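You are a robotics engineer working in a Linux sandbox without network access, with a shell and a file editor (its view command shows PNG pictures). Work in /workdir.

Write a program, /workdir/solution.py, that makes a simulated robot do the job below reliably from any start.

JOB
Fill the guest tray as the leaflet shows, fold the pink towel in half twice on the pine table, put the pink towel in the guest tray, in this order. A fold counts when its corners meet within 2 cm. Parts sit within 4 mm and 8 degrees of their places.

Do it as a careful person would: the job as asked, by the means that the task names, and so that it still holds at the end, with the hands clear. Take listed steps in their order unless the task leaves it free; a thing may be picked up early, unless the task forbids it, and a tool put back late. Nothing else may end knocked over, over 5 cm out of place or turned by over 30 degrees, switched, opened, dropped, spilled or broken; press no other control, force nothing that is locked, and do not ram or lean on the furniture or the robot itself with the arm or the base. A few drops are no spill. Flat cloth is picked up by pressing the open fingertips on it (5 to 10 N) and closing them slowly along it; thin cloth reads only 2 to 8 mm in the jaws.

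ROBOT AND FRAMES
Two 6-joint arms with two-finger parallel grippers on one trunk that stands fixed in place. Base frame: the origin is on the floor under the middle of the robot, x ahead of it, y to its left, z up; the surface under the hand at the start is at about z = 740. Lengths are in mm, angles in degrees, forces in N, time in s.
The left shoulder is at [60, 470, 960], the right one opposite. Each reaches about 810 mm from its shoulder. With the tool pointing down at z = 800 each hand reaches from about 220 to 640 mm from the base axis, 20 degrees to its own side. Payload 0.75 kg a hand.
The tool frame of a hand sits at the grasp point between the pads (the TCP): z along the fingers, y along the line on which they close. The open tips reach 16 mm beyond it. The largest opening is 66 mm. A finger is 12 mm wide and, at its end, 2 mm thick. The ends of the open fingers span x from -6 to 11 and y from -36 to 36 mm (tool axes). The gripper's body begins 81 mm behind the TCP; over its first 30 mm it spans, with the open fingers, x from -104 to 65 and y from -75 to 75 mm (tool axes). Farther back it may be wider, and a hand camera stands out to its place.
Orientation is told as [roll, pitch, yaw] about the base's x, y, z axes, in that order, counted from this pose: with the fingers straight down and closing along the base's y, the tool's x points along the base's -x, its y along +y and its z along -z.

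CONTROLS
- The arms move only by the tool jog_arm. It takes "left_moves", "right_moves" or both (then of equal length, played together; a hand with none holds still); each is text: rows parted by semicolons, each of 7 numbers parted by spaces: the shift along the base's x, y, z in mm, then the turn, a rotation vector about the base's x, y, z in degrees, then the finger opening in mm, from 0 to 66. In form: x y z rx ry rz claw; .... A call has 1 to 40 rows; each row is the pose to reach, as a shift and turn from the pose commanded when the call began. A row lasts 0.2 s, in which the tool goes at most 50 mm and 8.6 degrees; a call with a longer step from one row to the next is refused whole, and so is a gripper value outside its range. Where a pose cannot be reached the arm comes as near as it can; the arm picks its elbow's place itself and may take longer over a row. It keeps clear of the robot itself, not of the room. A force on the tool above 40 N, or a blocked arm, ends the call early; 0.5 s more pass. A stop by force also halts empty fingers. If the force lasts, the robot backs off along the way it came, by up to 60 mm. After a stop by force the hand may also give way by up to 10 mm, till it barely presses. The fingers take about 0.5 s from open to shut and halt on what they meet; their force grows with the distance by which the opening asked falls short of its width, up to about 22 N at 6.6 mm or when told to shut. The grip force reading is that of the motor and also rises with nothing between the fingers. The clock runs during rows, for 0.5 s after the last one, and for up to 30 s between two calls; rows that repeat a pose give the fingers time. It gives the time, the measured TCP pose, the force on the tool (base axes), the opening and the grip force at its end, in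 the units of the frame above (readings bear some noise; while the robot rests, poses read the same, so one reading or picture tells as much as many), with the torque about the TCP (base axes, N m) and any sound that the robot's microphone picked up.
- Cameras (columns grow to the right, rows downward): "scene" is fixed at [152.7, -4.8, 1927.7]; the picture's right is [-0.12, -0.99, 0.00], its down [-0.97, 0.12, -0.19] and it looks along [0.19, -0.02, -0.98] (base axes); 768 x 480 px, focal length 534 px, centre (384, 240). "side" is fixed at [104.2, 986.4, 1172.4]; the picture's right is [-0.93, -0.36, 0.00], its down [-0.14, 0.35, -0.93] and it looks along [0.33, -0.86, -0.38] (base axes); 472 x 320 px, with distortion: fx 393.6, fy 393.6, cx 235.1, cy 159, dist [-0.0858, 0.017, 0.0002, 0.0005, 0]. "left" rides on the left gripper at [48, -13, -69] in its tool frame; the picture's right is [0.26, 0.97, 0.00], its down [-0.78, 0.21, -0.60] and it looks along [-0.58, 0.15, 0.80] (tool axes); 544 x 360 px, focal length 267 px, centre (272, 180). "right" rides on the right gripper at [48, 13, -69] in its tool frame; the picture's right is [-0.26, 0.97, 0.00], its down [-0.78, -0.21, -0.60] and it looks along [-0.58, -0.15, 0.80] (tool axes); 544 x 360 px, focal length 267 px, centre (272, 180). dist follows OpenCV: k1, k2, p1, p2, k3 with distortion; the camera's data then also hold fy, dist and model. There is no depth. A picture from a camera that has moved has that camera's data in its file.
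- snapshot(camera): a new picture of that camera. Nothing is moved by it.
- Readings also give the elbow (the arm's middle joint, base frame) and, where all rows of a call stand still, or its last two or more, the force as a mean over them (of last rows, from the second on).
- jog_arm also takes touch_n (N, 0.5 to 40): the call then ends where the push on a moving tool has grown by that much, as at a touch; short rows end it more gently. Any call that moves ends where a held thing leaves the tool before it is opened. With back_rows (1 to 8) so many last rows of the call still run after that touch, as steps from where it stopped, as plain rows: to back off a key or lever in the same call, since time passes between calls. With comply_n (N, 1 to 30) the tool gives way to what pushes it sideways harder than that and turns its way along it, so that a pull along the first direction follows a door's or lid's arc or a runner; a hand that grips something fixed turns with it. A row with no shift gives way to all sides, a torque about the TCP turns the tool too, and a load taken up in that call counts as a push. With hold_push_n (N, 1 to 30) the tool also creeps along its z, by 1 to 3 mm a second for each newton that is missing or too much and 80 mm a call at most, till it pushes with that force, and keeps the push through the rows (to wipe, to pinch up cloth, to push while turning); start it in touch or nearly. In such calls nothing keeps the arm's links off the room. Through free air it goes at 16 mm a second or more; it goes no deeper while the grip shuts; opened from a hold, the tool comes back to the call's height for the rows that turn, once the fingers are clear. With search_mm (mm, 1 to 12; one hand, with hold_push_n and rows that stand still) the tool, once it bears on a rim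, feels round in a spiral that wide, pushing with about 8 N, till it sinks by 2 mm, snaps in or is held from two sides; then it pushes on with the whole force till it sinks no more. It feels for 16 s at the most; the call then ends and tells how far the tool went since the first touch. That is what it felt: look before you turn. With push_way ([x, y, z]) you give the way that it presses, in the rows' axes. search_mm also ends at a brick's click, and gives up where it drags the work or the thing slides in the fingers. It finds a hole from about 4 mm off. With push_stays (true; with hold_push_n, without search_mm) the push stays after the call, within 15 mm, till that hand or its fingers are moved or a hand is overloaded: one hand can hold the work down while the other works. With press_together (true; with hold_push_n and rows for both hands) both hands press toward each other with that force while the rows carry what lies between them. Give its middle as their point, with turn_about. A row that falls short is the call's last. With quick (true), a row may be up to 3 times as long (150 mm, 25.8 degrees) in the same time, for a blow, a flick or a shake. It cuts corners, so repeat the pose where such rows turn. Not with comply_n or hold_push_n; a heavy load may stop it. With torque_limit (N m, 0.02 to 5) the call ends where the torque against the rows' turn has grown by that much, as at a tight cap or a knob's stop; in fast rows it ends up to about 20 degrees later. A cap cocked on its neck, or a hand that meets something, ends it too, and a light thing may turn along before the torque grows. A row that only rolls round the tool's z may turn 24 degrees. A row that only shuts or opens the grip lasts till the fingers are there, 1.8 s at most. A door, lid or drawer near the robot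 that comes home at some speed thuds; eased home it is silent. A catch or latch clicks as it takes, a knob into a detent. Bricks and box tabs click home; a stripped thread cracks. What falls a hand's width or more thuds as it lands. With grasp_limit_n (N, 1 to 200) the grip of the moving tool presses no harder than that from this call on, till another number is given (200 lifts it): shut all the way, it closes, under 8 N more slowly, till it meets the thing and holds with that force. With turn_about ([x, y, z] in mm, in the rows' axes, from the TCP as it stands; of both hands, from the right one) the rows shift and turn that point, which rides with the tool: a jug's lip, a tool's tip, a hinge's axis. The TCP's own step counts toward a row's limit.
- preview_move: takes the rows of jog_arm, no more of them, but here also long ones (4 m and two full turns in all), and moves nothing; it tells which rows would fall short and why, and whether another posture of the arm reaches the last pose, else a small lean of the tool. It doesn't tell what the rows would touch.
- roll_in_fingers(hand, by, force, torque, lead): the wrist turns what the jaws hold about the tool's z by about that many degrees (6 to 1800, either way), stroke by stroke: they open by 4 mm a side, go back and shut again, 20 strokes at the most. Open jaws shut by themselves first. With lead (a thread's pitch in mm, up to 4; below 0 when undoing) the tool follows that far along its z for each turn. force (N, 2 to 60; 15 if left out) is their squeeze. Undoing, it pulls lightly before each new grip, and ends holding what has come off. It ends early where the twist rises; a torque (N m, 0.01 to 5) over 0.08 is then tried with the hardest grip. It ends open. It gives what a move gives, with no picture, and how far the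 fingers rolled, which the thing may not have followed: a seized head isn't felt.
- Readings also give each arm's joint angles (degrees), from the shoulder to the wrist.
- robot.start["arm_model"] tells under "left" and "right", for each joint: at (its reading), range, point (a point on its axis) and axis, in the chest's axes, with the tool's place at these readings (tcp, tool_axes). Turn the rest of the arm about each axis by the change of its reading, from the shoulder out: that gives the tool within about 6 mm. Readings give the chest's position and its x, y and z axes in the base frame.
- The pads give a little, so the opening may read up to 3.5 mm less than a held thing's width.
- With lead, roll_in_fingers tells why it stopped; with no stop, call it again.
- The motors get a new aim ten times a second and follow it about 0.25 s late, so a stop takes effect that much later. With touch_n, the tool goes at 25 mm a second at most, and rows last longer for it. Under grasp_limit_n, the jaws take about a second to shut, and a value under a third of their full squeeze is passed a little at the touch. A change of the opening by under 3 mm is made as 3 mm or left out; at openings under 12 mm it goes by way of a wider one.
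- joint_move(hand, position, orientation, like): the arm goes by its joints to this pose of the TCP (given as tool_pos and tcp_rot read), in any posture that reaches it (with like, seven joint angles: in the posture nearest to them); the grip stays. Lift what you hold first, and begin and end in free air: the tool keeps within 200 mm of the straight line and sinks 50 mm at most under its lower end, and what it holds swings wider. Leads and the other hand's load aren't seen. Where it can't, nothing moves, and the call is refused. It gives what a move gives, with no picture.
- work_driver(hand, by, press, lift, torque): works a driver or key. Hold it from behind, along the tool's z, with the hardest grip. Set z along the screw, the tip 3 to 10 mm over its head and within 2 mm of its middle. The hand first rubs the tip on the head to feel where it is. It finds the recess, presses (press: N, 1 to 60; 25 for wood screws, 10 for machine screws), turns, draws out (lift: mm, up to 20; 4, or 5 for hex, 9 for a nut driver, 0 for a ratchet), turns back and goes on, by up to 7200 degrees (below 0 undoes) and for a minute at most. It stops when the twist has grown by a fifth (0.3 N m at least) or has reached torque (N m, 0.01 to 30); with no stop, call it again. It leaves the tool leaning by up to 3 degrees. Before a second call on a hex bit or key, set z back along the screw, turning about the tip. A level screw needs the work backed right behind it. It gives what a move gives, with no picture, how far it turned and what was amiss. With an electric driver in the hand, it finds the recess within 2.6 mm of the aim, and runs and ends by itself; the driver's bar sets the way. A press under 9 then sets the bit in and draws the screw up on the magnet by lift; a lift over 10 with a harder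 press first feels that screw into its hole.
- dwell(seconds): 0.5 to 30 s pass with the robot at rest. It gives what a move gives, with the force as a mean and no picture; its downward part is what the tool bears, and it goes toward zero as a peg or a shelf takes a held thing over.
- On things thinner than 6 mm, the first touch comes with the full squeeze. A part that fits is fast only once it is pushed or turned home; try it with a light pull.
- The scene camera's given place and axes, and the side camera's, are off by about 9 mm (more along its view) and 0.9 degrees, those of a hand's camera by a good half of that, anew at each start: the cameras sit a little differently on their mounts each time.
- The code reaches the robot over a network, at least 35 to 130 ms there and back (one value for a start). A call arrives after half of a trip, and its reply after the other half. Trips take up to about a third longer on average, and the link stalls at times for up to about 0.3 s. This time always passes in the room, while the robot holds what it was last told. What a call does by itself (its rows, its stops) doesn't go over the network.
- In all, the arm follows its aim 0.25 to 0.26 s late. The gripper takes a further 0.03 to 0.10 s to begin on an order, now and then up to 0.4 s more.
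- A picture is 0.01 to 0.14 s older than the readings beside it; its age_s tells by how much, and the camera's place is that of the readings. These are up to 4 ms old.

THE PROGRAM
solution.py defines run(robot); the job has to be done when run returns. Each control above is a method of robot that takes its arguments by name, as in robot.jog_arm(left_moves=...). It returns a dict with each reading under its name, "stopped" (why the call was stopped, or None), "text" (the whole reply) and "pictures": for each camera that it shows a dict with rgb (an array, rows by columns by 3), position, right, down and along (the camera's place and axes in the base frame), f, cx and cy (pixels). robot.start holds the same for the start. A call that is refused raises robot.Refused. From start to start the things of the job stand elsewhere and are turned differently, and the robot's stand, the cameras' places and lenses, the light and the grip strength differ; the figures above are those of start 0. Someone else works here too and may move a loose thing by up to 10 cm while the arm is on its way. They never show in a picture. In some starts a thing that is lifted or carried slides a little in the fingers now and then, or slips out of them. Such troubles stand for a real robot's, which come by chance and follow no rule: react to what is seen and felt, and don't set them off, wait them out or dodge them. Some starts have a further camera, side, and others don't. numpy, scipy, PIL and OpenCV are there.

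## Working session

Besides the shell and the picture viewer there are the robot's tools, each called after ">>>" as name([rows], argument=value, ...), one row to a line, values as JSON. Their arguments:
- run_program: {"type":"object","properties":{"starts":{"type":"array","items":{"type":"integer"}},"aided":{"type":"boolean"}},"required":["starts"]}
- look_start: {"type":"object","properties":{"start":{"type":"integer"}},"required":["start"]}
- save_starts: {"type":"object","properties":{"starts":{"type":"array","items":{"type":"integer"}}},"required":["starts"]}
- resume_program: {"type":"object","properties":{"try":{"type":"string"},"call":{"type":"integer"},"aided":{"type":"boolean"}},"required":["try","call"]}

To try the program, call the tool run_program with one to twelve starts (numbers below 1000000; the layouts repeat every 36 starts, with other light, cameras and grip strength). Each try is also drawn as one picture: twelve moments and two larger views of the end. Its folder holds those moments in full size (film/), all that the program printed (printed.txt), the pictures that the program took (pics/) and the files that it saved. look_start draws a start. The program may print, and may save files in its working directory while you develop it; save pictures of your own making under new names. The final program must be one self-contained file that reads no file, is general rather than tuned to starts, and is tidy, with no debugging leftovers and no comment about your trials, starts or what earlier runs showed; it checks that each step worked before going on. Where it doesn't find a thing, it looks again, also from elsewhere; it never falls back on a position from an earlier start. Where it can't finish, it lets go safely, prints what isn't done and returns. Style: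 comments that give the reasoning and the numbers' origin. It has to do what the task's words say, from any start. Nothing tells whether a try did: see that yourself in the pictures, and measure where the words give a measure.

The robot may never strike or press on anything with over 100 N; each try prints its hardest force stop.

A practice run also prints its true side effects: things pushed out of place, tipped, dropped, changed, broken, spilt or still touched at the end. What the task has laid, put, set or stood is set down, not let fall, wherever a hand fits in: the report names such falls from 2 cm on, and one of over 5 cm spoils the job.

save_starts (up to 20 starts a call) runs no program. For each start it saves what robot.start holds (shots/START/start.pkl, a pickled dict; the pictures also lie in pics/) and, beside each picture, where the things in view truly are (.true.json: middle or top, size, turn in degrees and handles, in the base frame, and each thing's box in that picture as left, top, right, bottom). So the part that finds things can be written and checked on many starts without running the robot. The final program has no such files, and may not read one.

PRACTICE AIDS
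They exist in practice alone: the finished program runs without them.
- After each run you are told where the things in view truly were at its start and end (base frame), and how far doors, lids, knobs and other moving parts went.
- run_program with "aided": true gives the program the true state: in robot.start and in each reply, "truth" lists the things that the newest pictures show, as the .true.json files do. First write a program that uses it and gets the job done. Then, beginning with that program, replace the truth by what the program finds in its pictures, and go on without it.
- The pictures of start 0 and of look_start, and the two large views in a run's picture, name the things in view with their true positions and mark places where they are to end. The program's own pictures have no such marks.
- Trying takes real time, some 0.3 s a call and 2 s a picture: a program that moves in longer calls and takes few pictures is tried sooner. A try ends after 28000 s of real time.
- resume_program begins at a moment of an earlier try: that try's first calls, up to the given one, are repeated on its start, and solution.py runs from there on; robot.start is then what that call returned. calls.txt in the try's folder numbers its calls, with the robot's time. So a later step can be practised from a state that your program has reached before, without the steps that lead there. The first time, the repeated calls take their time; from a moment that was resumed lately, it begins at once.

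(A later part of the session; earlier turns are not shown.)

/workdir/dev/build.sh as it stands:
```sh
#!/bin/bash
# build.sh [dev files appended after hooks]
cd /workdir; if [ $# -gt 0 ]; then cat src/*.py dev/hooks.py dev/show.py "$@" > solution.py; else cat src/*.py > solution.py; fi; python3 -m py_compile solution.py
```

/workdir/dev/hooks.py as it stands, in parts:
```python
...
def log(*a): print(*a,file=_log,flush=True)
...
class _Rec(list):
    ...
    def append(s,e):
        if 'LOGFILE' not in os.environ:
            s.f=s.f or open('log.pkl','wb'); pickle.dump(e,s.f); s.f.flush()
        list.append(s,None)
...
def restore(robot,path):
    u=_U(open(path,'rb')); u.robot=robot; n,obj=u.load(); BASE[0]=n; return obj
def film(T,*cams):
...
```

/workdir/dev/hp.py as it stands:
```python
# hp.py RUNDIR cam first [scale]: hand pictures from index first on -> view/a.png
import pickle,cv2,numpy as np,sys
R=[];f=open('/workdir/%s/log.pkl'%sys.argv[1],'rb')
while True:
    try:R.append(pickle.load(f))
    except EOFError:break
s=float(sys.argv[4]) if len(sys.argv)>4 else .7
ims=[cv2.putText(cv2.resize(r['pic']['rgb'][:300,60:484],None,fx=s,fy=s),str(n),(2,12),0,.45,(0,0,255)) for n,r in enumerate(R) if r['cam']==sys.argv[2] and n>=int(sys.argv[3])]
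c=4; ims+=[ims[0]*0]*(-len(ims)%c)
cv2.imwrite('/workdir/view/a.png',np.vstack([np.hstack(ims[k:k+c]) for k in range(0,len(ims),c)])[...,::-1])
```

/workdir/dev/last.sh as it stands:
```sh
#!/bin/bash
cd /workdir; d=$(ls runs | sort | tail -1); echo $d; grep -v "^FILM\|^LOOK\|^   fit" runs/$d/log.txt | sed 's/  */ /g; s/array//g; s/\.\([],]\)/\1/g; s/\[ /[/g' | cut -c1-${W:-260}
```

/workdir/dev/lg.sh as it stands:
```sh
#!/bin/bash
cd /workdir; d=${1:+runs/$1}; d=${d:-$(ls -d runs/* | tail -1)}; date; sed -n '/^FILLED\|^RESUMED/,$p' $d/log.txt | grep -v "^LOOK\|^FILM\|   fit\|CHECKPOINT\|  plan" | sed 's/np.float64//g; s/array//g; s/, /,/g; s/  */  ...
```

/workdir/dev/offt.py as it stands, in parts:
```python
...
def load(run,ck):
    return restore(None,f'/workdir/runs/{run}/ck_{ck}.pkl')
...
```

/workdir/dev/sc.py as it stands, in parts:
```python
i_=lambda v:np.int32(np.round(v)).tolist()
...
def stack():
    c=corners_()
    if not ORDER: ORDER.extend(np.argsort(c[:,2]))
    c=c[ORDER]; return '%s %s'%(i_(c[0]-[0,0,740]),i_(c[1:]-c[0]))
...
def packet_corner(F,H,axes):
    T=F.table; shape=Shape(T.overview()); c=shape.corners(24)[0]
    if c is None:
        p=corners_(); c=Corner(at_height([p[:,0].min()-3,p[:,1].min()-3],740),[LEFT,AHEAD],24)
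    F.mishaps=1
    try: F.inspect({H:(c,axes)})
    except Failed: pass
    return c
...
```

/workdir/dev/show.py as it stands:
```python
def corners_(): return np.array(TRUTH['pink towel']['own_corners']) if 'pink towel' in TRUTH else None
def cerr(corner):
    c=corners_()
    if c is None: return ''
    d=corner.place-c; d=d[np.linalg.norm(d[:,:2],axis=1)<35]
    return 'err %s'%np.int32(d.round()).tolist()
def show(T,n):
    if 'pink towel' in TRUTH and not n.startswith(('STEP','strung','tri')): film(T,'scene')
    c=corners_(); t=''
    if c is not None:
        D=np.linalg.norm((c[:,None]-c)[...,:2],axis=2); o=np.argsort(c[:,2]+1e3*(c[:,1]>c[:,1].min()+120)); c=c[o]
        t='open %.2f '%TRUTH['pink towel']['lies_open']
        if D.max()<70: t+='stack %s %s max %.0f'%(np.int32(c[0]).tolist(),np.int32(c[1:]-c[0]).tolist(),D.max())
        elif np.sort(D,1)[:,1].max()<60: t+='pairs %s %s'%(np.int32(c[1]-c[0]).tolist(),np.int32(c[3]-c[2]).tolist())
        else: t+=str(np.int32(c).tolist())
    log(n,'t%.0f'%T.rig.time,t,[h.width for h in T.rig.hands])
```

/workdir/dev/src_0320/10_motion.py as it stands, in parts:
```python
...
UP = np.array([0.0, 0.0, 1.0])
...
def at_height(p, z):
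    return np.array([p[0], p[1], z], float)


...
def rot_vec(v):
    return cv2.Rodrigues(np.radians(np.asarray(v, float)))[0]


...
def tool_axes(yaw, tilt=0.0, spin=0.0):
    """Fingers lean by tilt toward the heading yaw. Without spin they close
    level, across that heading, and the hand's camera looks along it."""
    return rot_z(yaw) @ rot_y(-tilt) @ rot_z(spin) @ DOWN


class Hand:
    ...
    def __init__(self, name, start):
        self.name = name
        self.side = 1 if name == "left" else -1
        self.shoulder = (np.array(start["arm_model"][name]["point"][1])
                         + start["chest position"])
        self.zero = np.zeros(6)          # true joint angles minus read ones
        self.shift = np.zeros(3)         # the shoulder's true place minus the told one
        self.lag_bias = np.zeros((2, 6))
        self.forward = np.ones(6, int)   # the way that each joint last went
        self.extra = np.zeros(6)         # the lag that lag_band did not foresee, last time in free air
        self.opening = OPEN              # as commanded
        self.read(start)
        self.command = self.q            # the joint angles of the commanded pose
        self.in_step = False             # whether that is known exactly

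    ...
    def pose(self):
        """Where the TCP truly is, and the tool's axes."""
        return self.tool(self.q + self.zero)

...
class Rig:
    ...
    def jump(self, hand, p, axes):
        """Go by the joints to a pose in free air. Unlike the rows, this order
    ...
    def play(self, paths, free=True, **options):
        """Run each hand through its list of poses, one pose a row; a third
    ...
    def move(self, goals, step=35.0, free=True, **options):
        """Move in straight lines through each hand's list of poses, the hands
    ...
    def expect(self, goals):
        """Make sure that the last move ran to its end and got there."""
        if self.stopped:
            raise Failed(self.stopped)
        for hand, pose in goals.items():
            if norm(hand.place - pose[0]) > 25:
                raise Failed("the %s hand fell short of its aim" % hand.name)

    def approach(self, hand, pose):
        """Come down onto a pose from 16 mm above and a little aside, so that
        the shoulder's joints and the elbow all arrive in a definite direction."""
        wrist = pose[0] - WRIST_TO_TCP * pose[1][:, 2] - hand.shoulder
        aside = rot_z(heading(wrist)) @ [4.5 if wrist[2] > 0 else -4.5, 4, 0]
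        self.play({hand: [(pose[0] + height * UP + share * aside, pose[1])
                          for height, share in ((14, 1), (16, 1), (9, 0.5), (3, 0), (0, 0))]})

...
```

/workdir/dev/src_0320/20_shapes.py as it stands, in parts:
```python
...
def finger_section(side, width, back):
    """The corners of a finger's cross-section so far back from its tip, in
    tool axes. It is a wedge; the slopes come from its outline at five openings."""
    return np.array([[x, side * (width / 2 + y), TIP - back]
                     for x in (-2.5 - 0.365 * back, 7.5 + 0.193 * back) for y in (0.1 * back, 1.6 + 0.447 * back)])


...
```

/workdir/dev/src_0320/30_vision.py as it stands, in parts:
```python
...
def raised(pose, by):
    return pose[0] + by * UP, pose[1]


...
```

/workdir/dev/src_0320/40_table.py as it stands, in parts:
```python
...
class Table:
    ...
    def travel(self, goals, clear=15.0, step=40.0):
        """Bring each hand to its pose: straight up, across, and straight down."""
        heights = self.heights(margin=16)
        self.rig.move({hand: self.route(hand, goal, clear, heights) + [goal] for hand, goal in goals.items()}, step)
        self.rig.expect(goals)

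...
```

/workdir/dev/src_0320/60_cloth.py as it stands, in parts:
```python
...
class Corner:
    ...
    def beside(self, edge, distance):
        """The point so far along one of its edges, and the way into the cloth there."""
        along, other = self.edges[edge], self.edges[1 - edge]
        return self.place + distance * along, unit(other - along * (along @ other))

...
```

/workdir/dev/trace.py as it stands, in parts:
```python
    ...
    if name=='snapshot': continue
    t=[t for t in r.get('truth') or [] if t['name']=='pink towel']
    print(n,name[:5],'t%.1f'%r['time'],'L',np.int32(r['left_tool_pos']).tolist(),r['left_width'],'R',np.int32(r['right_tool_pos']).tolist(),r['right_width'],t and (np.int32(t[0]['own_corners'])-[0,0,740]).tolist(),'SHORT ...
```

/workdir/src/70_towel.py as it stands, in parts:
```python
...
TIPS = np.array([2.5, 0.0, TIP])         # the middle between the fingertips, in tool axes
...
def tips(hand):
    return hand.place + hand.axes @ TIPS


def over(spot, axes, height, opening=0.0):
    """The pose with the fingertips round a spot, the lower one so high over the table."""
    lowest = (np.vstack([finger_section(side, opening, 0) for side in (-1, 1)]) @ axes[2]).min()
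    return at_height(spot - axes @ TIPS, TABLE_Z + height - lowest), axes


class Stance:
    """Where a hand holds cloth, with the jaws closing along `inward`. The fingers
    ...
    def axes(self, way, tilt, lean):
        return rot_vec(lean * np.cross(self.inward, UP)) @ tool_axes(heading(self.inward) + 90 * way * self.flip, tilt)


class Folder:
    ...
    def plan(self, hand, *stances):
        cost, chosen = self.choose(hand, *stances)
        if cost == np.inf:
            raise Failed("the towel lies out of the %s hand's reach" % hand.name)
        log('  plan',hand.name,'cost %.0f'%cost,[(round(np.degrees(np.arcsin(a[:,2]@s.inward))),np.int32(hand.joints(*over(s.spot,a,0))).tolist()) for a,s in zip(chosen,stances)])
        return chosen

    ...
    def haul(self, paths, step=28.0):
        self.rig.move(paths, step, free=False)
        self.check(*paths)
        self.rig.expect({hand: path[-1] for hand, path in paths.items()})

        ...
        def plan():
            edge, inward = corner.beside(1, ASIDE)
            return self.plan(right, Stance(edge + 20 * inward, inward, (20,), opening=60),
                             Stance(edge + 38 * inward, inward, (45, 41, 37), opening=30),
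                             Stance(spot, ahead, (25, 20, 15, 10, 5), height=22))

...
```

View /workdir/view/a.png

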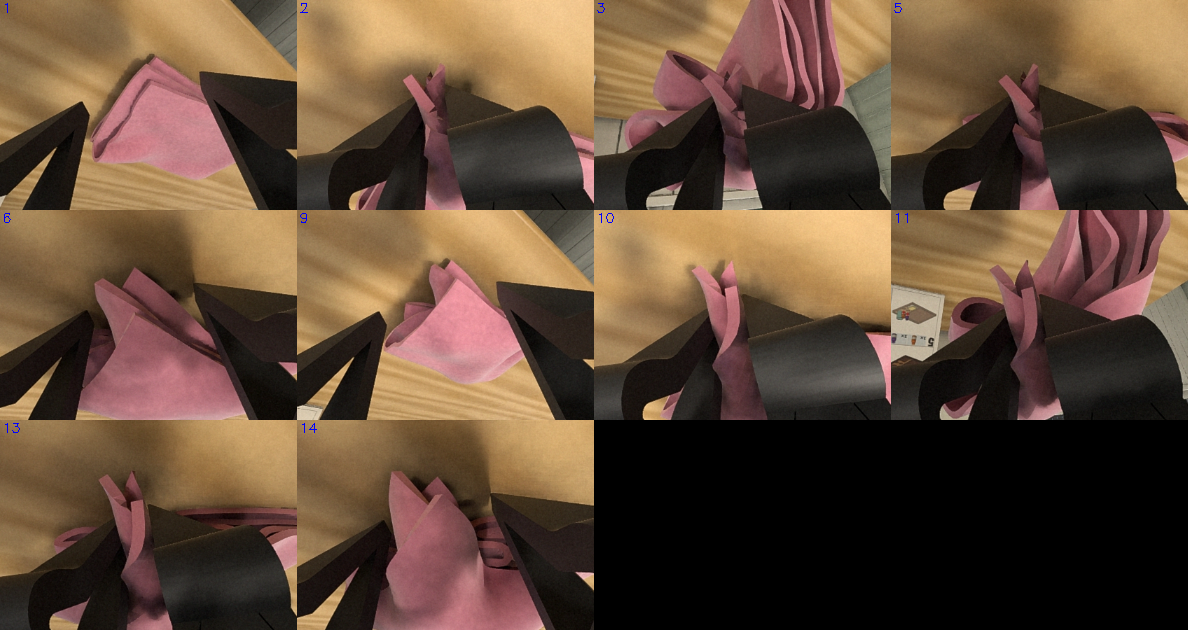

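```bash
cd /workdir; cat > dev/sp.py <<'E'
# sp.py RUNDIR [first] : scene crops round the towel -> view/a.png
import pickle,cv2,numpy as np,sys
R=[];f=open('/workdir/runs/%s/log.pkl'%sys.argv[1],'rb')
while True:
    try:R.append(pickle.load(f))
    except EOFError:break
ims=[]
for n,r in enumerate(R):
    if r['cam']=='scene' and n>=int((sys.argv[2:]+[0])[0]):
        t=[t for t in r['truth'] or [] if t['name']=='pink towel']
        if not t: continue
        p=r['pic']; d=np.array(t[0]['centre'])-p['position']; u,v=(int(c+p['f']*(d@np.array(p[k]))/(d@np.array(p['along']))) for c,k in((p['cx'],'right'),(p['cy'],'down')))
        im=np.pad(p['rgb'],((90,90),(90,90),(0,0)))[v:v+180,u:u+180]
        ims.append(cv2.putText(cv2.resize(im,None,fx=1.5,fy=1.5,interpolation=cv2.INTER_CUBIC),str(n),(2,12),0,.45,(0,0,255)))
c=6; ims+=[ims[0]*0]*(-len(ims)%c if len(ims)>c else 0)
cv2.imwrite('/workdir/view/a.png',np.vstack([np.hstack(ims[k:k+c]) for k in range(0,len(ims),c)])[...,::-1])
E
python3 dev/sp.py 049_start29
```

```text
(no output)
```

View /workdir/view/a.png

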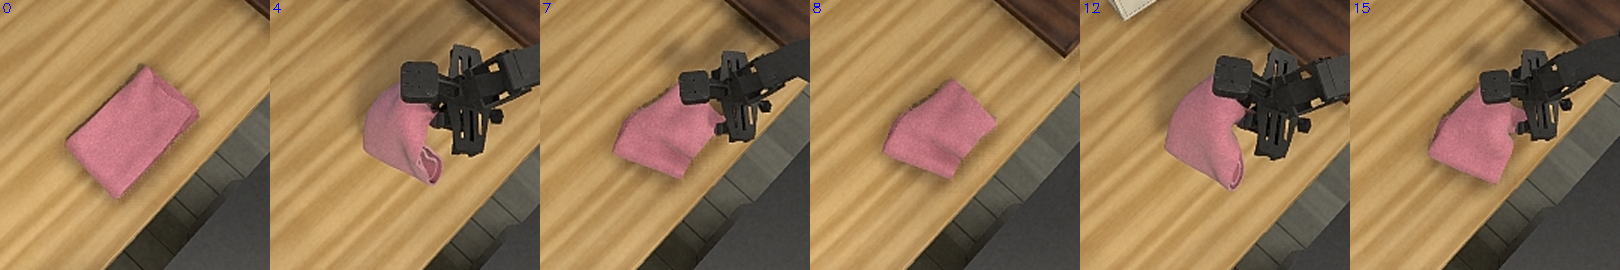

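```bash
cd /workdir; grep -n "def finger_section" -A14 src/*.py | cut -c1-170; cat >> dev/sc.py <<'E'
def inner_at(pin,inward,axes,z,w):
    """pose with the inner fingertip's face at pin, z over the table"""
    s=np.sign(axes[:,1]@inward)
    low=(finger_section(s,w,0)@axes[2]).min()
    p=pin-axes@(TIPS+[0,s*w/2,0]); return at_height(p,740+z-low),axes,w
def cycle4(F,pin=56,prof=((66,17.5,20),(56,21,20),(46,25,20),(38,22,19),(30,18,18),(22,15,17),(14,15,16),(7,15,15),(0,15,15)),force=6,aside=55,laylean=15,h=17,H=None,brisk=True):
    T,rig=F.table,F.rig; H=H or rig.right
    c=packet_corner(F,H,tool_axes(0,20)); edge,inward=c.beside(1,aside)
    log('TRIAL',dict(pin=pin,prof=prof,force=force,laylean=laylean,h=h),stack(),'corner',i_(c.place))
    leans=[p[1] for p in prof]
    ax=F.plan(H,*[Stance(edge+(pin-w/2)*inward,inward,(l,),opening=w) for w,l,z in prof],Stance(edge+pin*inward,inward,(laylean,),height=22)); laying=ax.pop()
    P=[inner_at(edge+pin*inward,inward,a,z,w) for a,(w,l,z) in zip(ax,prof)]
    T.travel({H:(*raised(P[0],45),66)},20); rig.approach(H,raised(P[0],3))
    rig.play({H:P[:1]*4+P+P[-1:]},False,hold_push_n=force,push_way=[0,0,-1]); rig.expect({})
    w=H.width; z=tips(H)-edge; rig.jump(H,*raised(H.pose(),30)); film(T,H.name); log('  closed',w,H.width,i_(z),stack())
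    start=tips(H); spot=at_height(edge+pin*inward,740); spot[1]=62
    F.haul({H:[over(start+30*inward,laying,120),over(start+100*inward,laying,220),over(spot+150*inward,laying,225)]},20)
    rig.robot.dwell(seconds=1); film(T,H.name); hg=stack(); w=H.width
    if brisk:
        rig.play({H:[over(spot+al*inward,laying,z) for al,z in ((105,180),(60,135),(30,100),(10,75))]},False,quick=True)
        F.haul({H:[over(spot+al*inward,laying,z) for al,z in ((-10,40),(-15,h))]},20)
    else: F.haul({H:[over(spot+al*inward,laying,z) for al,z in ((145,185),(20,65),(-10,40),(-15,h))]},20)
    ld=stack(); a=H.axes; p=tips(H)
    rig.play({H:[inner_at(p,inward,rot_vec((l-laylean)*np.cross(inward,UP))@a,z+h-15,w) for w,l,z in prof[::-1][2:]]},False); film(T,H.name)
    rig.move({H:[(H.place-35*inward+4*UP,H.axes),(H.place-45*inward+70*UP,H.axes)]},15,free=False); film(T,'scene')
    log('  hang',hg,'w',w,'\n  laid',ld,'->',stack())
E
cat > dev/exp23.py <<'E'
@guarded
def run(robot):
    F=restore(robot,'/workdir/runs/047_start29/ck_packet.pkl'); T=F.table; T.side=False; log('RESUMED 0')
    for k in (dict(),dict(),dict(force=9)): cycle4(F,**k)
E
dev/build.sh dev/sc.py dev/exp23.py
```

```text
src/20_shapes.py:42:def finger_section(side, width, back):
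src/20_shapes.py-43-    """The corners of a finger's cross-section so far back from its tip, in
src/20_shapes.py-44-    tool axes. It is a wedge; the slopes come from its outline at five openings."""
src/20_shapes.py-45-    return np.array([[x, side * (width / 2 + y), TIP - back]
src/20_shapes.py-46-                     for x in (-2.5 - 0.365 * back, 7.5 + 0.193 * back) for y in (0.1 * back, 1.6 + 0.447 * back)])
src/20_shapes.py-47-
src/20_shapes.py-48-
src/20_shapes.py-49-def finger_pair(width):
src/20_shapes.py-50-    return [Piece("dark", [finger_section(side, width, 0)], [finger_section(side, width, 30)]) for side in (-1, 1)]
src/20_shapes.py-51-
src/20_shapes.py-52-
src/20_shapes.py-53-# The tray's pockets: middle, then half sizes and corner radius. They are cut into a board at z = 12.
src/20_shapes.py-54-BOARD_Z, POCKET_Z, TRAY_HEIGHT = 12.0, 5.0, 24.0
src/20_shapes.py-55-TRAY_HALF = np.array([140.0, 146.0])
src/20_shapes.py-56-POCKETS = {"soap dish": ((-78.0, -95.9), (44.4, 30.1, 0.5)), "tumbler": ((89.8, -95.9), (28.5,)),
```

>>> resume_program(try="047_start29", call=475, aided=true)

```text
start 29: the program ran to its end; ended at 842 s after 53 calls; force stops 0; side effects: none; picture: runs/050_start29/film.png
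truly, at the start (base frame, mm): soap dish middle [442.0, 399.0, 750.0], turned -50.0 degrees; guest soap middle [653.0, 260.0, 752.0], turned 67.0 degrees; tumbler middle [552.0, 171.0, 784.0], turned 143.0 degrees; guest lotion middle [301.0, 148.0, 780.0], turned 109.0 degrees; guest shampoo middle [532.0, 280.0, 780.0], turned 28.0 degrees; pink towel middle [470.0, 4.0, 760.0], its own corners [[352.0, 36.0, 743.0], [432.0, -59.0, 743.0], [567.0, -128.0, 744.0], [370.0, 14.0, 764.0]], 28% lying open; pine table top [615.0, -100.0, 740.0], turned -90.0 degrees; guest tray top [445.0, -338.0, 745.0], turned -90.0 degrees
truly, at the end (base frame, mm): soap dish middle [367.0, -481.0, 755.0], turned 90.0 degrees; guest soap middle [365.0, -483.0, 761.0], turned 90.0 degrees; tumbler middle [536.0, -481.0, 789.0], turned 16.0 degrees; guest lotion middle [459.0, -460.0, 784.0], turned -36.0 degrees; guest shampoo middle [458.0, -503.0, 784.0], turned -71.0 degrees; pink towel middle [389.0, 114.0, 752.0], its own corners [[333.0, 14.0, 743.0], [322.0, 11.0, 748.0], [329.0, 3.0, 755.0], [325.0, 20.0, 762.0]], 27% lying open; pine table top [615.0, -100.0, 740.0], turned -90.0 degrees; guest tray top [445.0, -338.0, 745.0], turned -90.0 degrees; guest tray middle [445.0, -385.0, 752.0], turned -90.0 degrees
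```

```bash
cd /workdir; W=300 dev/lg.sh | sed 's/.prof.: (.*)),//'; python3 dev/hp.py runs/050_start29 right 0
```

```text
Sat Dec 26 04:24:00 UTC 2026
RESUMED 0
 inspect right 2 [ 9.1 -0.9 0. ] err [[1,-12,-3],[8,-10,-8],[0,-4,-16],[-7,-14,-24]]
TRIAL {'pin': 56,'force': 6,'laylean': 15,'h': 17} [323,0,3] [[-7,-2,5],[1,-8,13],[8,2,21]] corner [324,-12,740]
 closed 10.2 9.4 [6,58,16] [336,8,13] [[-10,2,16],[-1,13,44],[4,42,50]]
 hang [340,207,184] [[-15,-5,5],[-17,-20,33],[-21,4,62]] w 8.8 
 laid [333,23,12] [[-9,-3,15],[0,9,48],[7,37,53]] -> [331,21,3] [[-11,-6,3],[-2,-15,14],[-3,-1,20]]
 inspect right 2 [ 6.7 -0.4 0. ] err [[-6,-18,-3],[5,-12,-6],[-4,-3,-17],[-3,-17,-23]]
TRIAL {'pin': 56,'force': 6,'laylean': 15,'h': 17} [331,21,3] [[-11,-6,3],[-2,-15,14],[-3,-1,20]] corner [325,3,740]
 closed 9.8 9.4 [4,57,12] [336,34,23] [[-7,-3,8],[-1,0,22],[4,39,38]]
 hang [343,198,201] [[-19,-4,10],[-23,-5,26],[-25,15,59]] w 8.8 
 laid [342,19,29] [[-9,2,14],[-5,8,28],[-3,44,40]] -> [331,10,3] [[-10,-5,5],[-2,-11,12],[-4,4,19]]
 inspect right 2 [ 7. -0.2 0. ] err [[-4,-13,-3],[6,-8,-8],[-2,-2,-15],[0,-17,-22]]
TRIAL {'pin': 56,'force': 9,'laylean': 15,'h': 17} [331,10,3] [[-10,-5,5],[-2,-11,12],[-4,4,19]] corner [327,-3,740]
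 closed 9.0 9.0 [6,57,10] [339,21,17] [[-4,2,11],[-2,8,29],[2,47,40]]
 hang [337,196,194] [[-5,0,4],[-12,-4,23],[-22,10,45]] w 8.5 
 laid [334,22,19] [[-4,-1,11],[-1,5,28],[-2,39,42]] -> [333,14,3] [[-11,-3,5],[-4,-11,12],[-8,6,19]]
```

View /workdir/view/a.png

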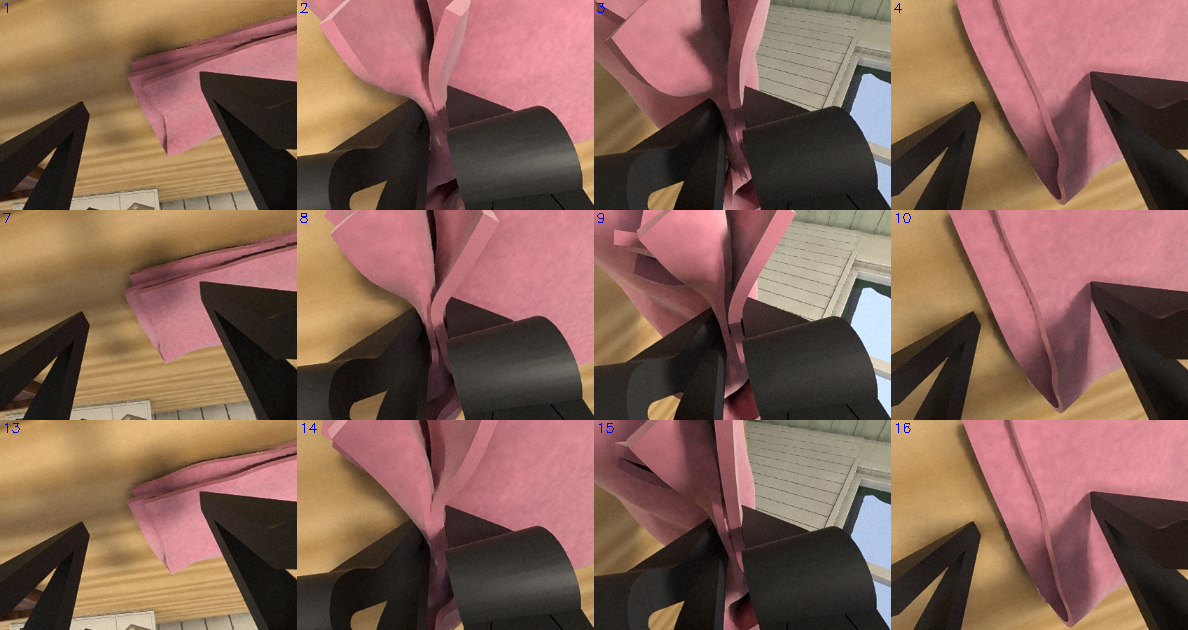

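```bash
cd /workdir
for s in 0 2 5 7 13 17 20 23 26 34; do echo "== $s"; grep -E "^STEP folds [12]|hover|  landed|  inspect" runs/045_start$s/log.txt | sed 's/np.float64//g; s/array//g; s/, /,/g; s/  */ /g' | grep -E "^STEP" | sed 's/area.*open//' | cut -c1-120 | head -3; done; cat src/50_parts.py
```

```text
== 0
STEP folds 1  0.52 pairs [4,-1,5] [-1,-21,13] [44.3,43.5]
STEP folds 2  0.27 stack [323,-6,743] [[-8,0,5],[-5,-2,12],[-2,6,31]] max 9 [44.1,43.5]
== 2
STEP folds 1  0.52 pairs [-6,-4,4] [-7,-13,5] [44.1,44.5]
STEP folds 2  0.28 stack [331,-12,743] [[-7,-5,5],[-10,-12,16],[0,0,24]] max 16 [44.1,44.5]
== 5
STEP folds 1  0.52 pairs [-5,0,4] [-7,-15,4] [43.8,44.1]
STEP folds 2  0.27 stack [333,-11,743] [[-6,-1,6],[0,-20,6],[12,-12,27]] max 21 [43.8,44.1]
== 7
STEP folds 1  0.52 pairs [6,-2,6] [-6,-19,7] [44.1,44.5]
STEP folds 2  0.28 stack [336,-20,743] [[3,-2,5],[-3,-13,9],[3,-1,19]] max 13 [43.7,44.5]
== 13
STEP folds 1  0.52 pairs [-3,-1,5] [-6,-14,10] [43.6,44.2]
STEP folds 2  0.27 stack [331,-14,743] [[-7,-3,5],[-5,-16,8],[1,-5,20]] max 17 [44.4,44.2]
STEP folds 1  0.51 pairs [-3,-3,11] [-7,-16,4] [43.6,44.0]
== 17
STEP folds 1  0.53 pairs [-6,0,4] [-4,-10,8] [44.2,44.4]
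STEP folds 2  0.27 stack [324,-12,743] [[-8,-2,4],[-5,-13,12],[0,-3,21]] max 14 [43.6,44.4]
== 20
STEP folds 1  0.51 pairs [-3,-4,5] [-9,-17,3] [43.7,43.8]
STEP folds 2  0.27 stack [334,-12,743] [[-5,-5,5],[0,-20,13],[13,-9,24]] max 20 [44.2,43.8]
== 23
STEP folds 1  0.53 pairs [-2,-5,6] [-9,-19,6] [44.0,43.5]
STEP folds 2  0.28 stack [321,-5,743] [[-2,-5,5],[-3,-18,16],[7,-7,21]] max 18 [44.0,43.5]
== 26
STEP folds 1  0.52 pairs [2,-4,5] [-13,-21,4] [43.6,44.4]
STEP folds 1  0.52 pairs [1,-6,7] [-1,-14,6] [44.4,44.4]
STEP folds 2  0.27 stack [325,-17,743] [[0,-7,5],[-4,-15,18],[11,1,28]] max 22 [44.0,44.4]
== 34
STEP folds 1  0.52 pairs [6,0,9] [-4,-17,7] [43.5,44.2]
STEP folds 2  0.28 stack [331,-9,743] [[3,-1,6],[-1,-13,13],[7,-3,18]] max 13 [44.0,44.2]


# --------------------------------------------------------------------------
# Filling the tray
# --------------------------------------------------------------------------

# The leaflet's order. For each part: its width in the jaws, and the height at
# which the pads take it, so that the tips stay over the rim of its seat.
PARTS = {"soap dish": (56, 17.5), "guest soap": (40, 20), "tumbler": (56, 62),
         "guest shampoo": (30, 48), "guest lotion": (30, 48)}
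OBLONG = ("soap dish", "guest soap")
PAD = np.array([2.5, 0.0, 10.0])         # the middle of the pads' ends, in tool axes
DISH_FLOOR, DISH_WALL = 4.0, 3.2
# Spreads, in tool axes, of a thing just gripped and of one that may have slid or swung.
GRIPPED, SLID = (1, 0.7, 0.7, 0.7, 1, 1.5), (6, 1, 8, 2, 12, 3)
NUDGED = (1.5, 1.5, 0, 0, 0, 0.5)        # in base axes, of a thing that may have been touched


class Grasp:
    """A way to take a thing: the tool's pose in the thing's frame."""

    def __init__(self, cost, point, axes, width, opening):
        self.cost, self.point, self.width, self.opening = cost, np.array(point, float), width, opening
        self.local = (self.point - axes @ PAD, axes)

    def tool(self, pose):
        return compose(pose, self.local)


class Filler:
    """Brings the parts to their seats. Only the right hand reaches the tray,
    so the left one sets a part down between the arms for it."""

    def __init__(self, table):
        self.table, self.rig, self.world = table, table.rig, table.world
        self.gripped = 0.0                   # the opening at which the last thing was taken
        self.done = set()                    # the parts that have been seen in their seats

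    def seat(self, thing):
        """The thing that this one sits in, its pose there, and the seat's depth."""
        if thing.name == "guest soap":
            dish = self.table.things["soap dish"]
            return dish, compose(dish.pose(), (DISH_FLOOR * UP, np.eye(3))), 20 - DISH_FLOOR
        tray = self.table.tray
        return tray, compose(tray.pose(), (np.array([*POCKETS[thing.name][0], POCKET_Z]), np.eye(3))), BOARD_Z - POCKET_Z

    def is_seated(self, thing):
        """Judged at its top, which is what the pictures show and which tells a lean too."""
        if thing.name == "guest soap" and self.table.things["soap dish"].local is None:
            return False
        p, axes = relative(self.seat(thing)[1], thing.pose())
        off = p + thing.solid[:, 2].max() * (axes[:, 2] - UP)
        askew = abs(wrap(heading(axes[:, 0]), 180)) if thing.name in OBLONG else 0
        lean = np.degrees(np.arccos(min(1, axes[2, 2])))
        # A round thing has 1.5 mm of play in its pocket; on the rim, its top would be 8 mm off or more.
        # Once a part has passed, only a gross change counts, as the scene camera errs by 3 mm.
        slack = 2 if thing in self.done else 1
        return max(norm(off[:2]), abs(off[2])) < slack * (3.2 if thing.name in OBLONG else 5) and max(askew, lean) < slack * 6

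    def grasps(self, thing, final):
        """The ways to take a thing. For the seat they must be neat; for a
        handover an oblong thing may be taken askew, and the dish by a wall."""
        width, height = PARTS[thing.name]
        turns, tilts = range(0, 360, 180 if thing.name in OBLONG else 15), range(-16, 25 if final else 49, 8)
        if thing.name == "guest soap" and norm(thing.place - self.seat(thing)[1][0]) < 15:
            height, tilts = 24.5, (0,)       # in the dish, only its top can be had
        if not thing.upright:
            # The jaws close level across it, and the tool leans one way to take it and the other way to stand it up.
            up = heading(thing.pose()[1][2])
            for side, tilt, along, out, opening in itertools.product((-1, 1), range(10, 81, 10), (0, 15), (0, 4), (OPEN, width + 12)):
                axes = tool_axes(up + 90 + 90 * side, side * tilt)
                point = (height - along) * UP + out * thing.pose()[1][2]
                if not final:
                    yield Grasp(0.3 * abs(tilt - 45) + along + 3 * out + 0.3 * (OPEN - opening), point, axes, width, min(opening, OPEN))
            return
        ways = [(0, turn, [0, 0, height], width, min(OPEN, width + 26)) for turn in turns]
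        if not final and thing.name == "guest soap" and len(tilts) > 1:
            ways = [(abs(askew), turn + askew, [0, 0, 14], width, OPEN) for turn in turns for askew in range(-30, 31, 10)]
        if not final and thing.name == "soap dish":
            for turn, askew, side in itertools.product(range(0, 360, 90), range(-30, 31, 15), (-1, 1)):
                wall = toward(turn + 90) * side * (np.array([42.5, 28, 0]) - DISH_WALL / 2)
                ways.append((40 + abs(askew), turn + askew, wall + 16 * UP, DISH_WALL, 28))
        for (cost, turn, point, width, opening), tilt in itertools.product(ways, tilts):
            yield Grasp(cost + 0.5 * abs(tilt - 3), point, tool_axes(turn, tilt), width, opening)

    def strain(self, hand, pose, opening, heights):
        """The cost of a tool pose: a twisted wrist, a stretched arm and things
        close by all count. It is infinite where the pose cannot be had."""
        if not (hand.can_reach(*pose) and hand.can_reach(*raised(pose, 50))):
            return np.inf
        q, points = hand.joints(*pose), gripper_points(hand, opening)
        blocked = [self.table.clearance(points, pose, level) < 3 for level in heights]
        if blocked[0]:
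            return np.inf
        return 0.08 * abs(q[5]) + 0.1 * abs(q[3]) + 1.5 * max(0, 55 - q[2]) + 15 * sum(blocked)

    def surroundings(self, thing, seated):
        """Height maps with wider and wider margins. At its seat the fingers
        go in beside the walls, for which the heights in PARTS allow."""
        without = [thing, self.table.tray, self.seat(thing)[0]] if seated else [thing]
        return [self.table.heights(without, margin) for margin in (4, 8, 16, 28)]

    def turns(self, thing, pose):
        """The poses that are as good as this one."""
        return [(pose[0], pose[1] @ rot_z(turn)) for turn in range(0, 360, 180 if thing.name in OBLONG else 15)]

    def transfer(self, hand, thing, start, here, targets, there, final):
        """The cheapest way for a hand to take a thing from the pose `start`
        to one of the (cost, pose) targets: its cost, the grasp and the target."""
        best, onward = (np.inf, None, None), {}
        costs = [(grasp.cost + self.strain(hand, grasp.tool(start), grasp.opening, here), grasp)
                 for grasp in self.grasps(thing, final)]
        for cost, grasp in sorted(costs, key=lambda pair: pair[0]):
            if cost + min([np.inf] + [more for more, _ in targets]) >= best[0]:
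                break
            # How a round thing is put down depends on the tool's lean alone.
            key = grasp if thing.name in OBLONG else round(grasp.local[1][2, 0], 2)
            if key not in onward:
                onward[key] = min(((more + self.strain(hand, grasp.tool(pose), grasp.width + 10, there), pose)
                                   for more, target in targets for pose in self.turns(thing, target)), key=lambda pair: pair[0])
            if cost + onward[key][0] < best[0]:
                best = (cost + onward[key][0], grasp, onward[key][1])
        return best

    def plan(self, thing):
        """The next move for this thing: the hand, what it takes, its grasp, and
        where it sets that down, which is None for the seat."""
        left, right = self.rig.hands
        seat = self.seat(thing)[1]
        at_seat, around = self.surroundings(thing, True), self.surroundings(thing, False)
        here = at_seat if norm(thing.place - seat[0]) < 15 and thing.upright else around
        cost, grasp, _ = self.transfer(right, thing, thing.pose(), here, [(0, seat)], at_seat, True)
        if cost < 90:
            return right, thing, grasp, None
        plans = [(cost, right, grasp, None)]
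        spots = [(place, rot_z(right.bearing(place) + turn)) for place in self.free_spots(thing, (left, right), 45)
                 for turn in ((-40, 0, 40) if thing.name in OBLONG else (0,))]
        spots = [(self.transfer(right, thing, spot, around, [(20, seat)], at_seat, True)[0], spot) for spot in spots]
        plans += [(cost, hand, grasp, spot) for hand in (left, right)
                  for cost, grasp, spot in [self.transfer(hand, thing, thing.pose(), here, spots, around, False)]]
        cost, hand, grasp, spot = min(plans, key=lambda plan: plan[0])
        if cost < np.inf:
            return hand, thing, grasp, spot
        # Another part is in the way: the nearest one is moved to where there is room.
        loose = [other for other in map(self.table.things.get, PARTS)
                 if other is not thing and other.local is not None and not self.is_seated(other)]
        for other in sorted(loose, key=lambda other: norm(other.place - thing.place)):
            around = self.surroundings(other, False)
            for hand in (left, right):
                spots = [(0, (place, rot_z(other.yaw))) for place in self.free_spots(other, (hand,), 110, 0.1)]
                cost, grasp, spot = self.transfer(hand, other, other.pose(), around, spots, around, False)
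                if cost < np.inf and norm(other.place - thing.place) < 220:
                    return hand, other, grasp, spot
        raise Failed("no way was found to take it to the tray")

    def free_spots(self, thing, hands, wanted, nearby=0.0):
        """Some places on the bare table that these hands reach, if possible with
        so much room. `nearby` is the cost of each millimetre from the thing."""
        table = self.table
        room = CELL * ndimage.distance_transform_edt(table.top & (table.heights([thing], 0) == TABLE_Z))
        room -= np.linalg.norm(thing.solid[:, :2], axis=1).max()
        cost = np.where(room < 8, np.inf, 2 * np.maximum(wanted - room, 0))
        cost += nearby * np.linalg.norm(GROUND - thing.place, axis=-1)
        for hand in hands:
            # The upright tool reaches 570 mm, a leaning one 690.
            away = np.linalg.norm(GROUND[..., :2] - hand.shoulder[:2], axis=-1)
            cost += np.where((away > 690) | (away < 260), np.inf, np.maximum(away - 530, 0))
        spots = []
        while len(spots) < 5 and cost.min() < np.inf:
            spots.append(GROUND[np.unravel_index(cost.argmin(), cost.shape)])
            cost[np.linalg.norm(GROUND - spots[-1], axis=-1) < 40] = np.inf
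        return spots

    def glance(self, hand, thing=None):
        """Look with this hand and fit all that stands about, but for `thing`."""
        view = self.world.look(hand.name)
        fitted = [other for other in self.table.things.values()
                  if other is not thing and other.local is not None and not other.holder
                  and self.world.fit(view, other, least=0.12 if other is self.table.tray else 0.35)]
        return view, fitted

    def pick(self, hand, thing, grasp):
        """Close in on the thing, looking twice on the way, and lift it."""
        rig, world = self.rig, self.world
        planned = thing.pose()
        pose = grasp.tool(planned)
        over = thing.corners()[:, 2].max() - (pose[0] + pose[1] @ PAD)[2] + 16
        self.table.travel({hand: (pose[0] + (over + 10) * UP - 45 * pose[1][:, 2], pose[1], grasp.opening)})
        for height in (over, 0):
            view, _ = self.glance(hand, thing)
            if not self.table.follow(view, thing, thing.place):
                raise Failed("the %s is not where it was" % thing.name)
            if norm(thing.place - planned[0]) > 25 or thing.pose()[1][:, 2] @ planned[1][:, 2] < 0.9:
                raise Failed("the %s has been moved" % thing.name)
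            if self.is_seated(thing):
                self.done.add(thing)
                raise Failed("the %s looks seated from close by, but not from afar" % thing.name)
            pose = grasp.tool(thing.pose())
            if height == 0:
                rig.settle(hand, raised(pose, over), max(1.5, (grasp.opening - grasp.width) / 5))
            rig.move({hand: [raised(pose, height)]}, 18)
        rig.settle(hand, pose, 1.5, 2)
        rig.expect({hand: pose})
        # Gently up to the thing, then with the full force.
        rig.play({hand: [(*hand.pose(), opening) for opening in (*np.linspace(hand.opening, grasp.width - 2, 4)[1:], 0)]}, False)
        thing.handled = True
        if not max(1.5, grasp.width - 4.5) < hand.width < 1.3 * grasp.width + 3:
            world.loosen([thing], NUDGED)
            raise Failed("the fingers missed the %s" % thing.name)
        # The jaws have centred it between them and, unless they stay wide, squared it to them.
        p, axes = relative(hand.pose(), thing.pose())
        taken = p + axes @ grasp.point
        if thing.name in OBLONG and hand.width < grasp.width + 1.5:
            axes = rot_vec(wrap(heading(axes.T @ [0, 1, 0]), 90) * axes[:, 2]) @ axes
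        thing.local, thing.holder = (taken * [1, 0, 1] - axes @ grasp.point, axes), hand
        world.doubt(thing, GRIPPED)
        self.gripped = hand.width
        rig.move({hand: [raised(hand.pose(), 15 if thing.upright else 40)]}, 8)
        self.check_hold(world.look(hand.name), thing)

    def check_hold(self, view, thing):
        """Make sure that the thing is still held, and fit it; a slide is allowed
        for only if it does not fit as it was."""
        hand, world = thing.holder, self.world
        if self.rig.stopped or hand.width < max(1.5, self.gripped - 6):
            raise Failed("the %s has slipped" % thing.name)
        first, cov = thing.local, world.cov.copy()
        for spread in (None, SLID):
            if spread:
                world.doubt(thing, spread)
            if world.fit(view, thing, 0.7):
                log('   hold',hand.width,relative(first,thing.local)[0],turn_between(first[1],thing.local[1]))
                return
        # Reflections can spoil part of the outline, and a wall grip hides most of it.
        world.cov = cov
        world.fit(view, thing, 0.4)
        log('   hold unseen',hand.width)

    def carrying(self, thing, target):
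        """The tool pose that brings the held thing to the target pose."""
        return compose(target, inverse(thing.local))

    def carry(self, hand, thing, goal):
        """Travel with a load in stages of 45 mm, feeling the grip after each: a
        bottle that has slid down to its cap would drag the tray along."""
        last = hand.pose()
        for corner in self.table.route(hand, goal, 13, self.table.heights(margin=16)) + [goal]:
            stages = rows_needed(last, corner, 45, 40)
            for k in range(1, stages + 1):
                if norm(corner[0] - last[0]) + norm(turn_between(last[1], corner[1])) > 2:
                    self.rig.move({hand: [blend(last, corner, k / stages)]}, 24)
                if self.rig.stopped or hand.width < max(1.5, self.gripped - 6):
                    raise Failed("the %s has slipped" % thing.name)
            last = corner
        self.rig.expect({hand: goal})

    def let_go(self, hand, thing, opening, fall=0.0):
        """Open where the thing stands, rise clear of it, and see it stand."""
        thing.local, thing.holder, held = (thing.place - fall * UP, rot_z(thing.yaw)), None, hand.width
        for _ in range(4):
            self.rig.grip({hand: min(OPEN, held + opening)}, relax=not fall)
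            if hand.width > held + 2.5:
                break
            # The tips have wedged in the seat and would lift it: try 3 mm higher.
            self.rig.grip({hand: 0})
            self.rig.move({hand: [raised(hand.pose(), 3)]})
        rise = thing.corners()[:, 2].max() - hand.place[2] + TIP
        self.rig.move({hand: [raised(hand.pose(), max(rise, 0) + 25)]}, 12)
        z, spread = self.world.footing(thing.place)
        if z == TABLE_Z:
            thing.local = (at_height(thing.place, z), thing.local[1])
        self.world.doubt(thing, np.minimum(spread, (4, 4, 2, 2, 2, 4)))
        self.table.follow(self.glance(hand, thing)[0], thing, thing.place)

    def set_down(self, hand, thing, spot):
        self.carry(hand, thing, raised(self.carrying(thing, spot), 15))
        self.check_hold(self.glance(hand)[0], thing)
        self.rig.move({hand: [raised(self.carrying(thing, spot), height) for height in (6, -3)]}, 6, free=False)
        self.let_go(hand, thing, 24)

    def insert(self, hand, thing):
        """Steer the thing over its seat by the hand's camera, which shows both, and lower it in."""
        rig, world, tray = self.rig, self.world, self.table.tray
        _, seat, depth = self.seat(thing)
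        heights = self.surroundings(thing, True)
        turn = np.argmin([self.strain(hand, self.carrying(thing, pose), hand.width + 10, heights) for pose in self.turns(thing, seat)])
        inside = [tray] + [other for other in map(self.table.things.get, PARTS) if other.local is not None and self.is_seated(other)]

        def over(height, aside=0):
            p, axes = self.turns(thing, self.seat(thing)[1])[turn]
            return self.carrying(thing, (p + aside + height * UP, axes))

        def look():
            view, fitted = self.glance(hand)
            self.check_hold(view, thing)
            return fitted

        self.carry(hand, thing, over(max(depth + 14, 32)))
        if not set(inside) & set(look()):
            view = world.look("scene")
            if not any(world.fit(view, other) for other in inside):
                raise Failed("the tray is not where it was")
        for aside in [np.zeros(3)] * 3 + [1.6 * toward(angle) for angle in (180, 0, 60, 240, 120, 300)]:
            if not hand.can_reach(*over(0)) and norm(turn_between(over(0)[1], hand.axes)) > 4:
                break    # it has swung in the jaws
            rig.approach(hand, over(depth + 3, aside))
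            look()
            if rig.settle(hand, over(depth + 3, aside), 0.9) > 1.6:
                continue
            log('   above',relative(self.seat(thing)[1],thing.pose())[0])
            # Fingers that open below the seat's rim wedge in it, so the thing may have to fall a few millimetres.
            tips = -(thing.local[1].T @ (thing.local[0] - TIP * UP))[2]
            fall = max(0.0, depth + (5.5 if thing.name == "guest soap" else 2) - tips)
            # A first short way in tells whether it stands on the rim, before much force builds up.
            height = hand.place[2]
            rig.move({hand: [over(depth - 4, aside)]}, 2.5, free=False)
            log('   first',height-hand.place[2])
            if height - hand.place[2] > 4.2:
                rig.move({hand: [over(fall if fall > 2 else fall - 2.5, aside)]}, 3, free=fall > 2)
            world.loosen(inside, NUDGED)
            for other in inside[1:]:
                world.loosen([other], 0.2 * np.array(NUDGED))
            look()
            log('   down',relative(self.seat(thing)[1],thing.pose())[0],fall)
            off = thing.place - self.seat(thing)[1][0]
            if norm(off[:2]) < 3 and off[2] < fall + (2.3 if thing.name == "soap dish" else 3.3):
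                self.let_go(hand, thing, 5 if thing.name == "guest soap" else 7, fall)
                log('   released',relative(self.seat(thing)[1],thing.pose())[0])
                return
        raise Failed("the %s does not go into its seat" % thing.name)

    def put_aside(self, hand, thing):
        """Stand a held thing on the bare table, right below it if there is room."""
        if hand.width < self.gripped - 6:
            # Only a bottle's cap is that much narrower; its middle is 72 mm up.
            p, axes = thing.local
            thing.local = (p + axes[:, 2] * (axes[:, 2] @ (PAD - p) - 72), axes)
            self.gripped = hand.width
        heights = self.surroundings(thing, False)
        places = [at_height(thing.place, TABLE_Z)] + self.free_spots(thing, (hand,), 30, 0.5)
        spots = [(self.strain(hand, self.carrying(thing, pose), hand.width + 24, heights) + 0.5 * norm(place - thing.place), pose)
                 for place in places for pose in self.turns(thing, (place, rot_z(thing.yaw)))
                 if self.table.clearance(thing.solid, raised(pose, 1), heights[1]) > 0 and self.table.top[cells(place)]]
        self.set_down(hand, thing, min(spots, key=lambda spot: spot[0])[1])

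    def recover(self):
        """After a mishap: put down what is still held, and open."""
        for thing in self.table.things.values():
            hand = thing.holder
            if hand and hand.width > 1.5 and not self.rig.stopped:
                try:
                    self.put_aside(hand, thing)
                except (Failed, ValueError) as failure:
                    log('FAILED aside',failure)
            if thing.holder:
                z, spread = self.world.footing(thing.place)
                if hand.width > 1.5 and thing.upright and not self.rig.stopped:
                    self.rig.move({hand: [raised(hand.pose(), z - thing.place[2])]}, 6, free=False)
                thing.local, thing.holder = (at_height(thing.place, z), rot_z(thing.yaw)), None
                self.world.doubt(thing, spread)
        for hand in self.rig.hands:
            if hand.opening == 0:
                self.rig.grip({hand: min(OPEN, hand.width + 12)})

    def bring(self, thing, seen):
        """Move a thing one step nearer to its seat."""
        if not (seen and thing.upright):
            self.table.search(thing)
            if self.is_seated(thing):
                self.done.add(thing)
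                return
        hand, taken, grasp, spot = self.plan(thing)
        log('PLAN',taken.name,hand.name,'tilt %.0f'%np.degrees(np.arccos(-grasp.local[1][2,2])),'w',grasp.width,'spot',spot and spot[0],'' if taken.upright else 'LYING')
        self.pick(hand, taken, grasp)
        if spot:
            self.set_down(hand, taken, spot)
        else:
            self.insert(hand, thing)

    def fill(self):
        """Work on the first part that is not in its seat, until all are."""
        parts, trouble, tries = list(map(self.table.things.get, PARTS)), "it keeps being moved", []
        while True:
            view = self.table.overview()
            seen = [thing for thing in self.table.things.values() if self.table.follow(view, thing)]
            loose = [thing for thing in parts if thing.local is None or not self.is_seated(thing)
                     or thing not in seen and thing not in self.done]
            self.done = set(parts) - set(loose)
            if not loose:
                return
            tries.append(loose[0])
            if tries.count(loose[0]) > 12:
                raise Failed("the %s is not in its place: %s" % (loose[0].name, trouble))
            try:
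                self.bring(loose[0], loose[0] in seen)
            except Failed as failure:
                trouble = str(failure)
                log('FAILED',trouble)
                self.recover()
```

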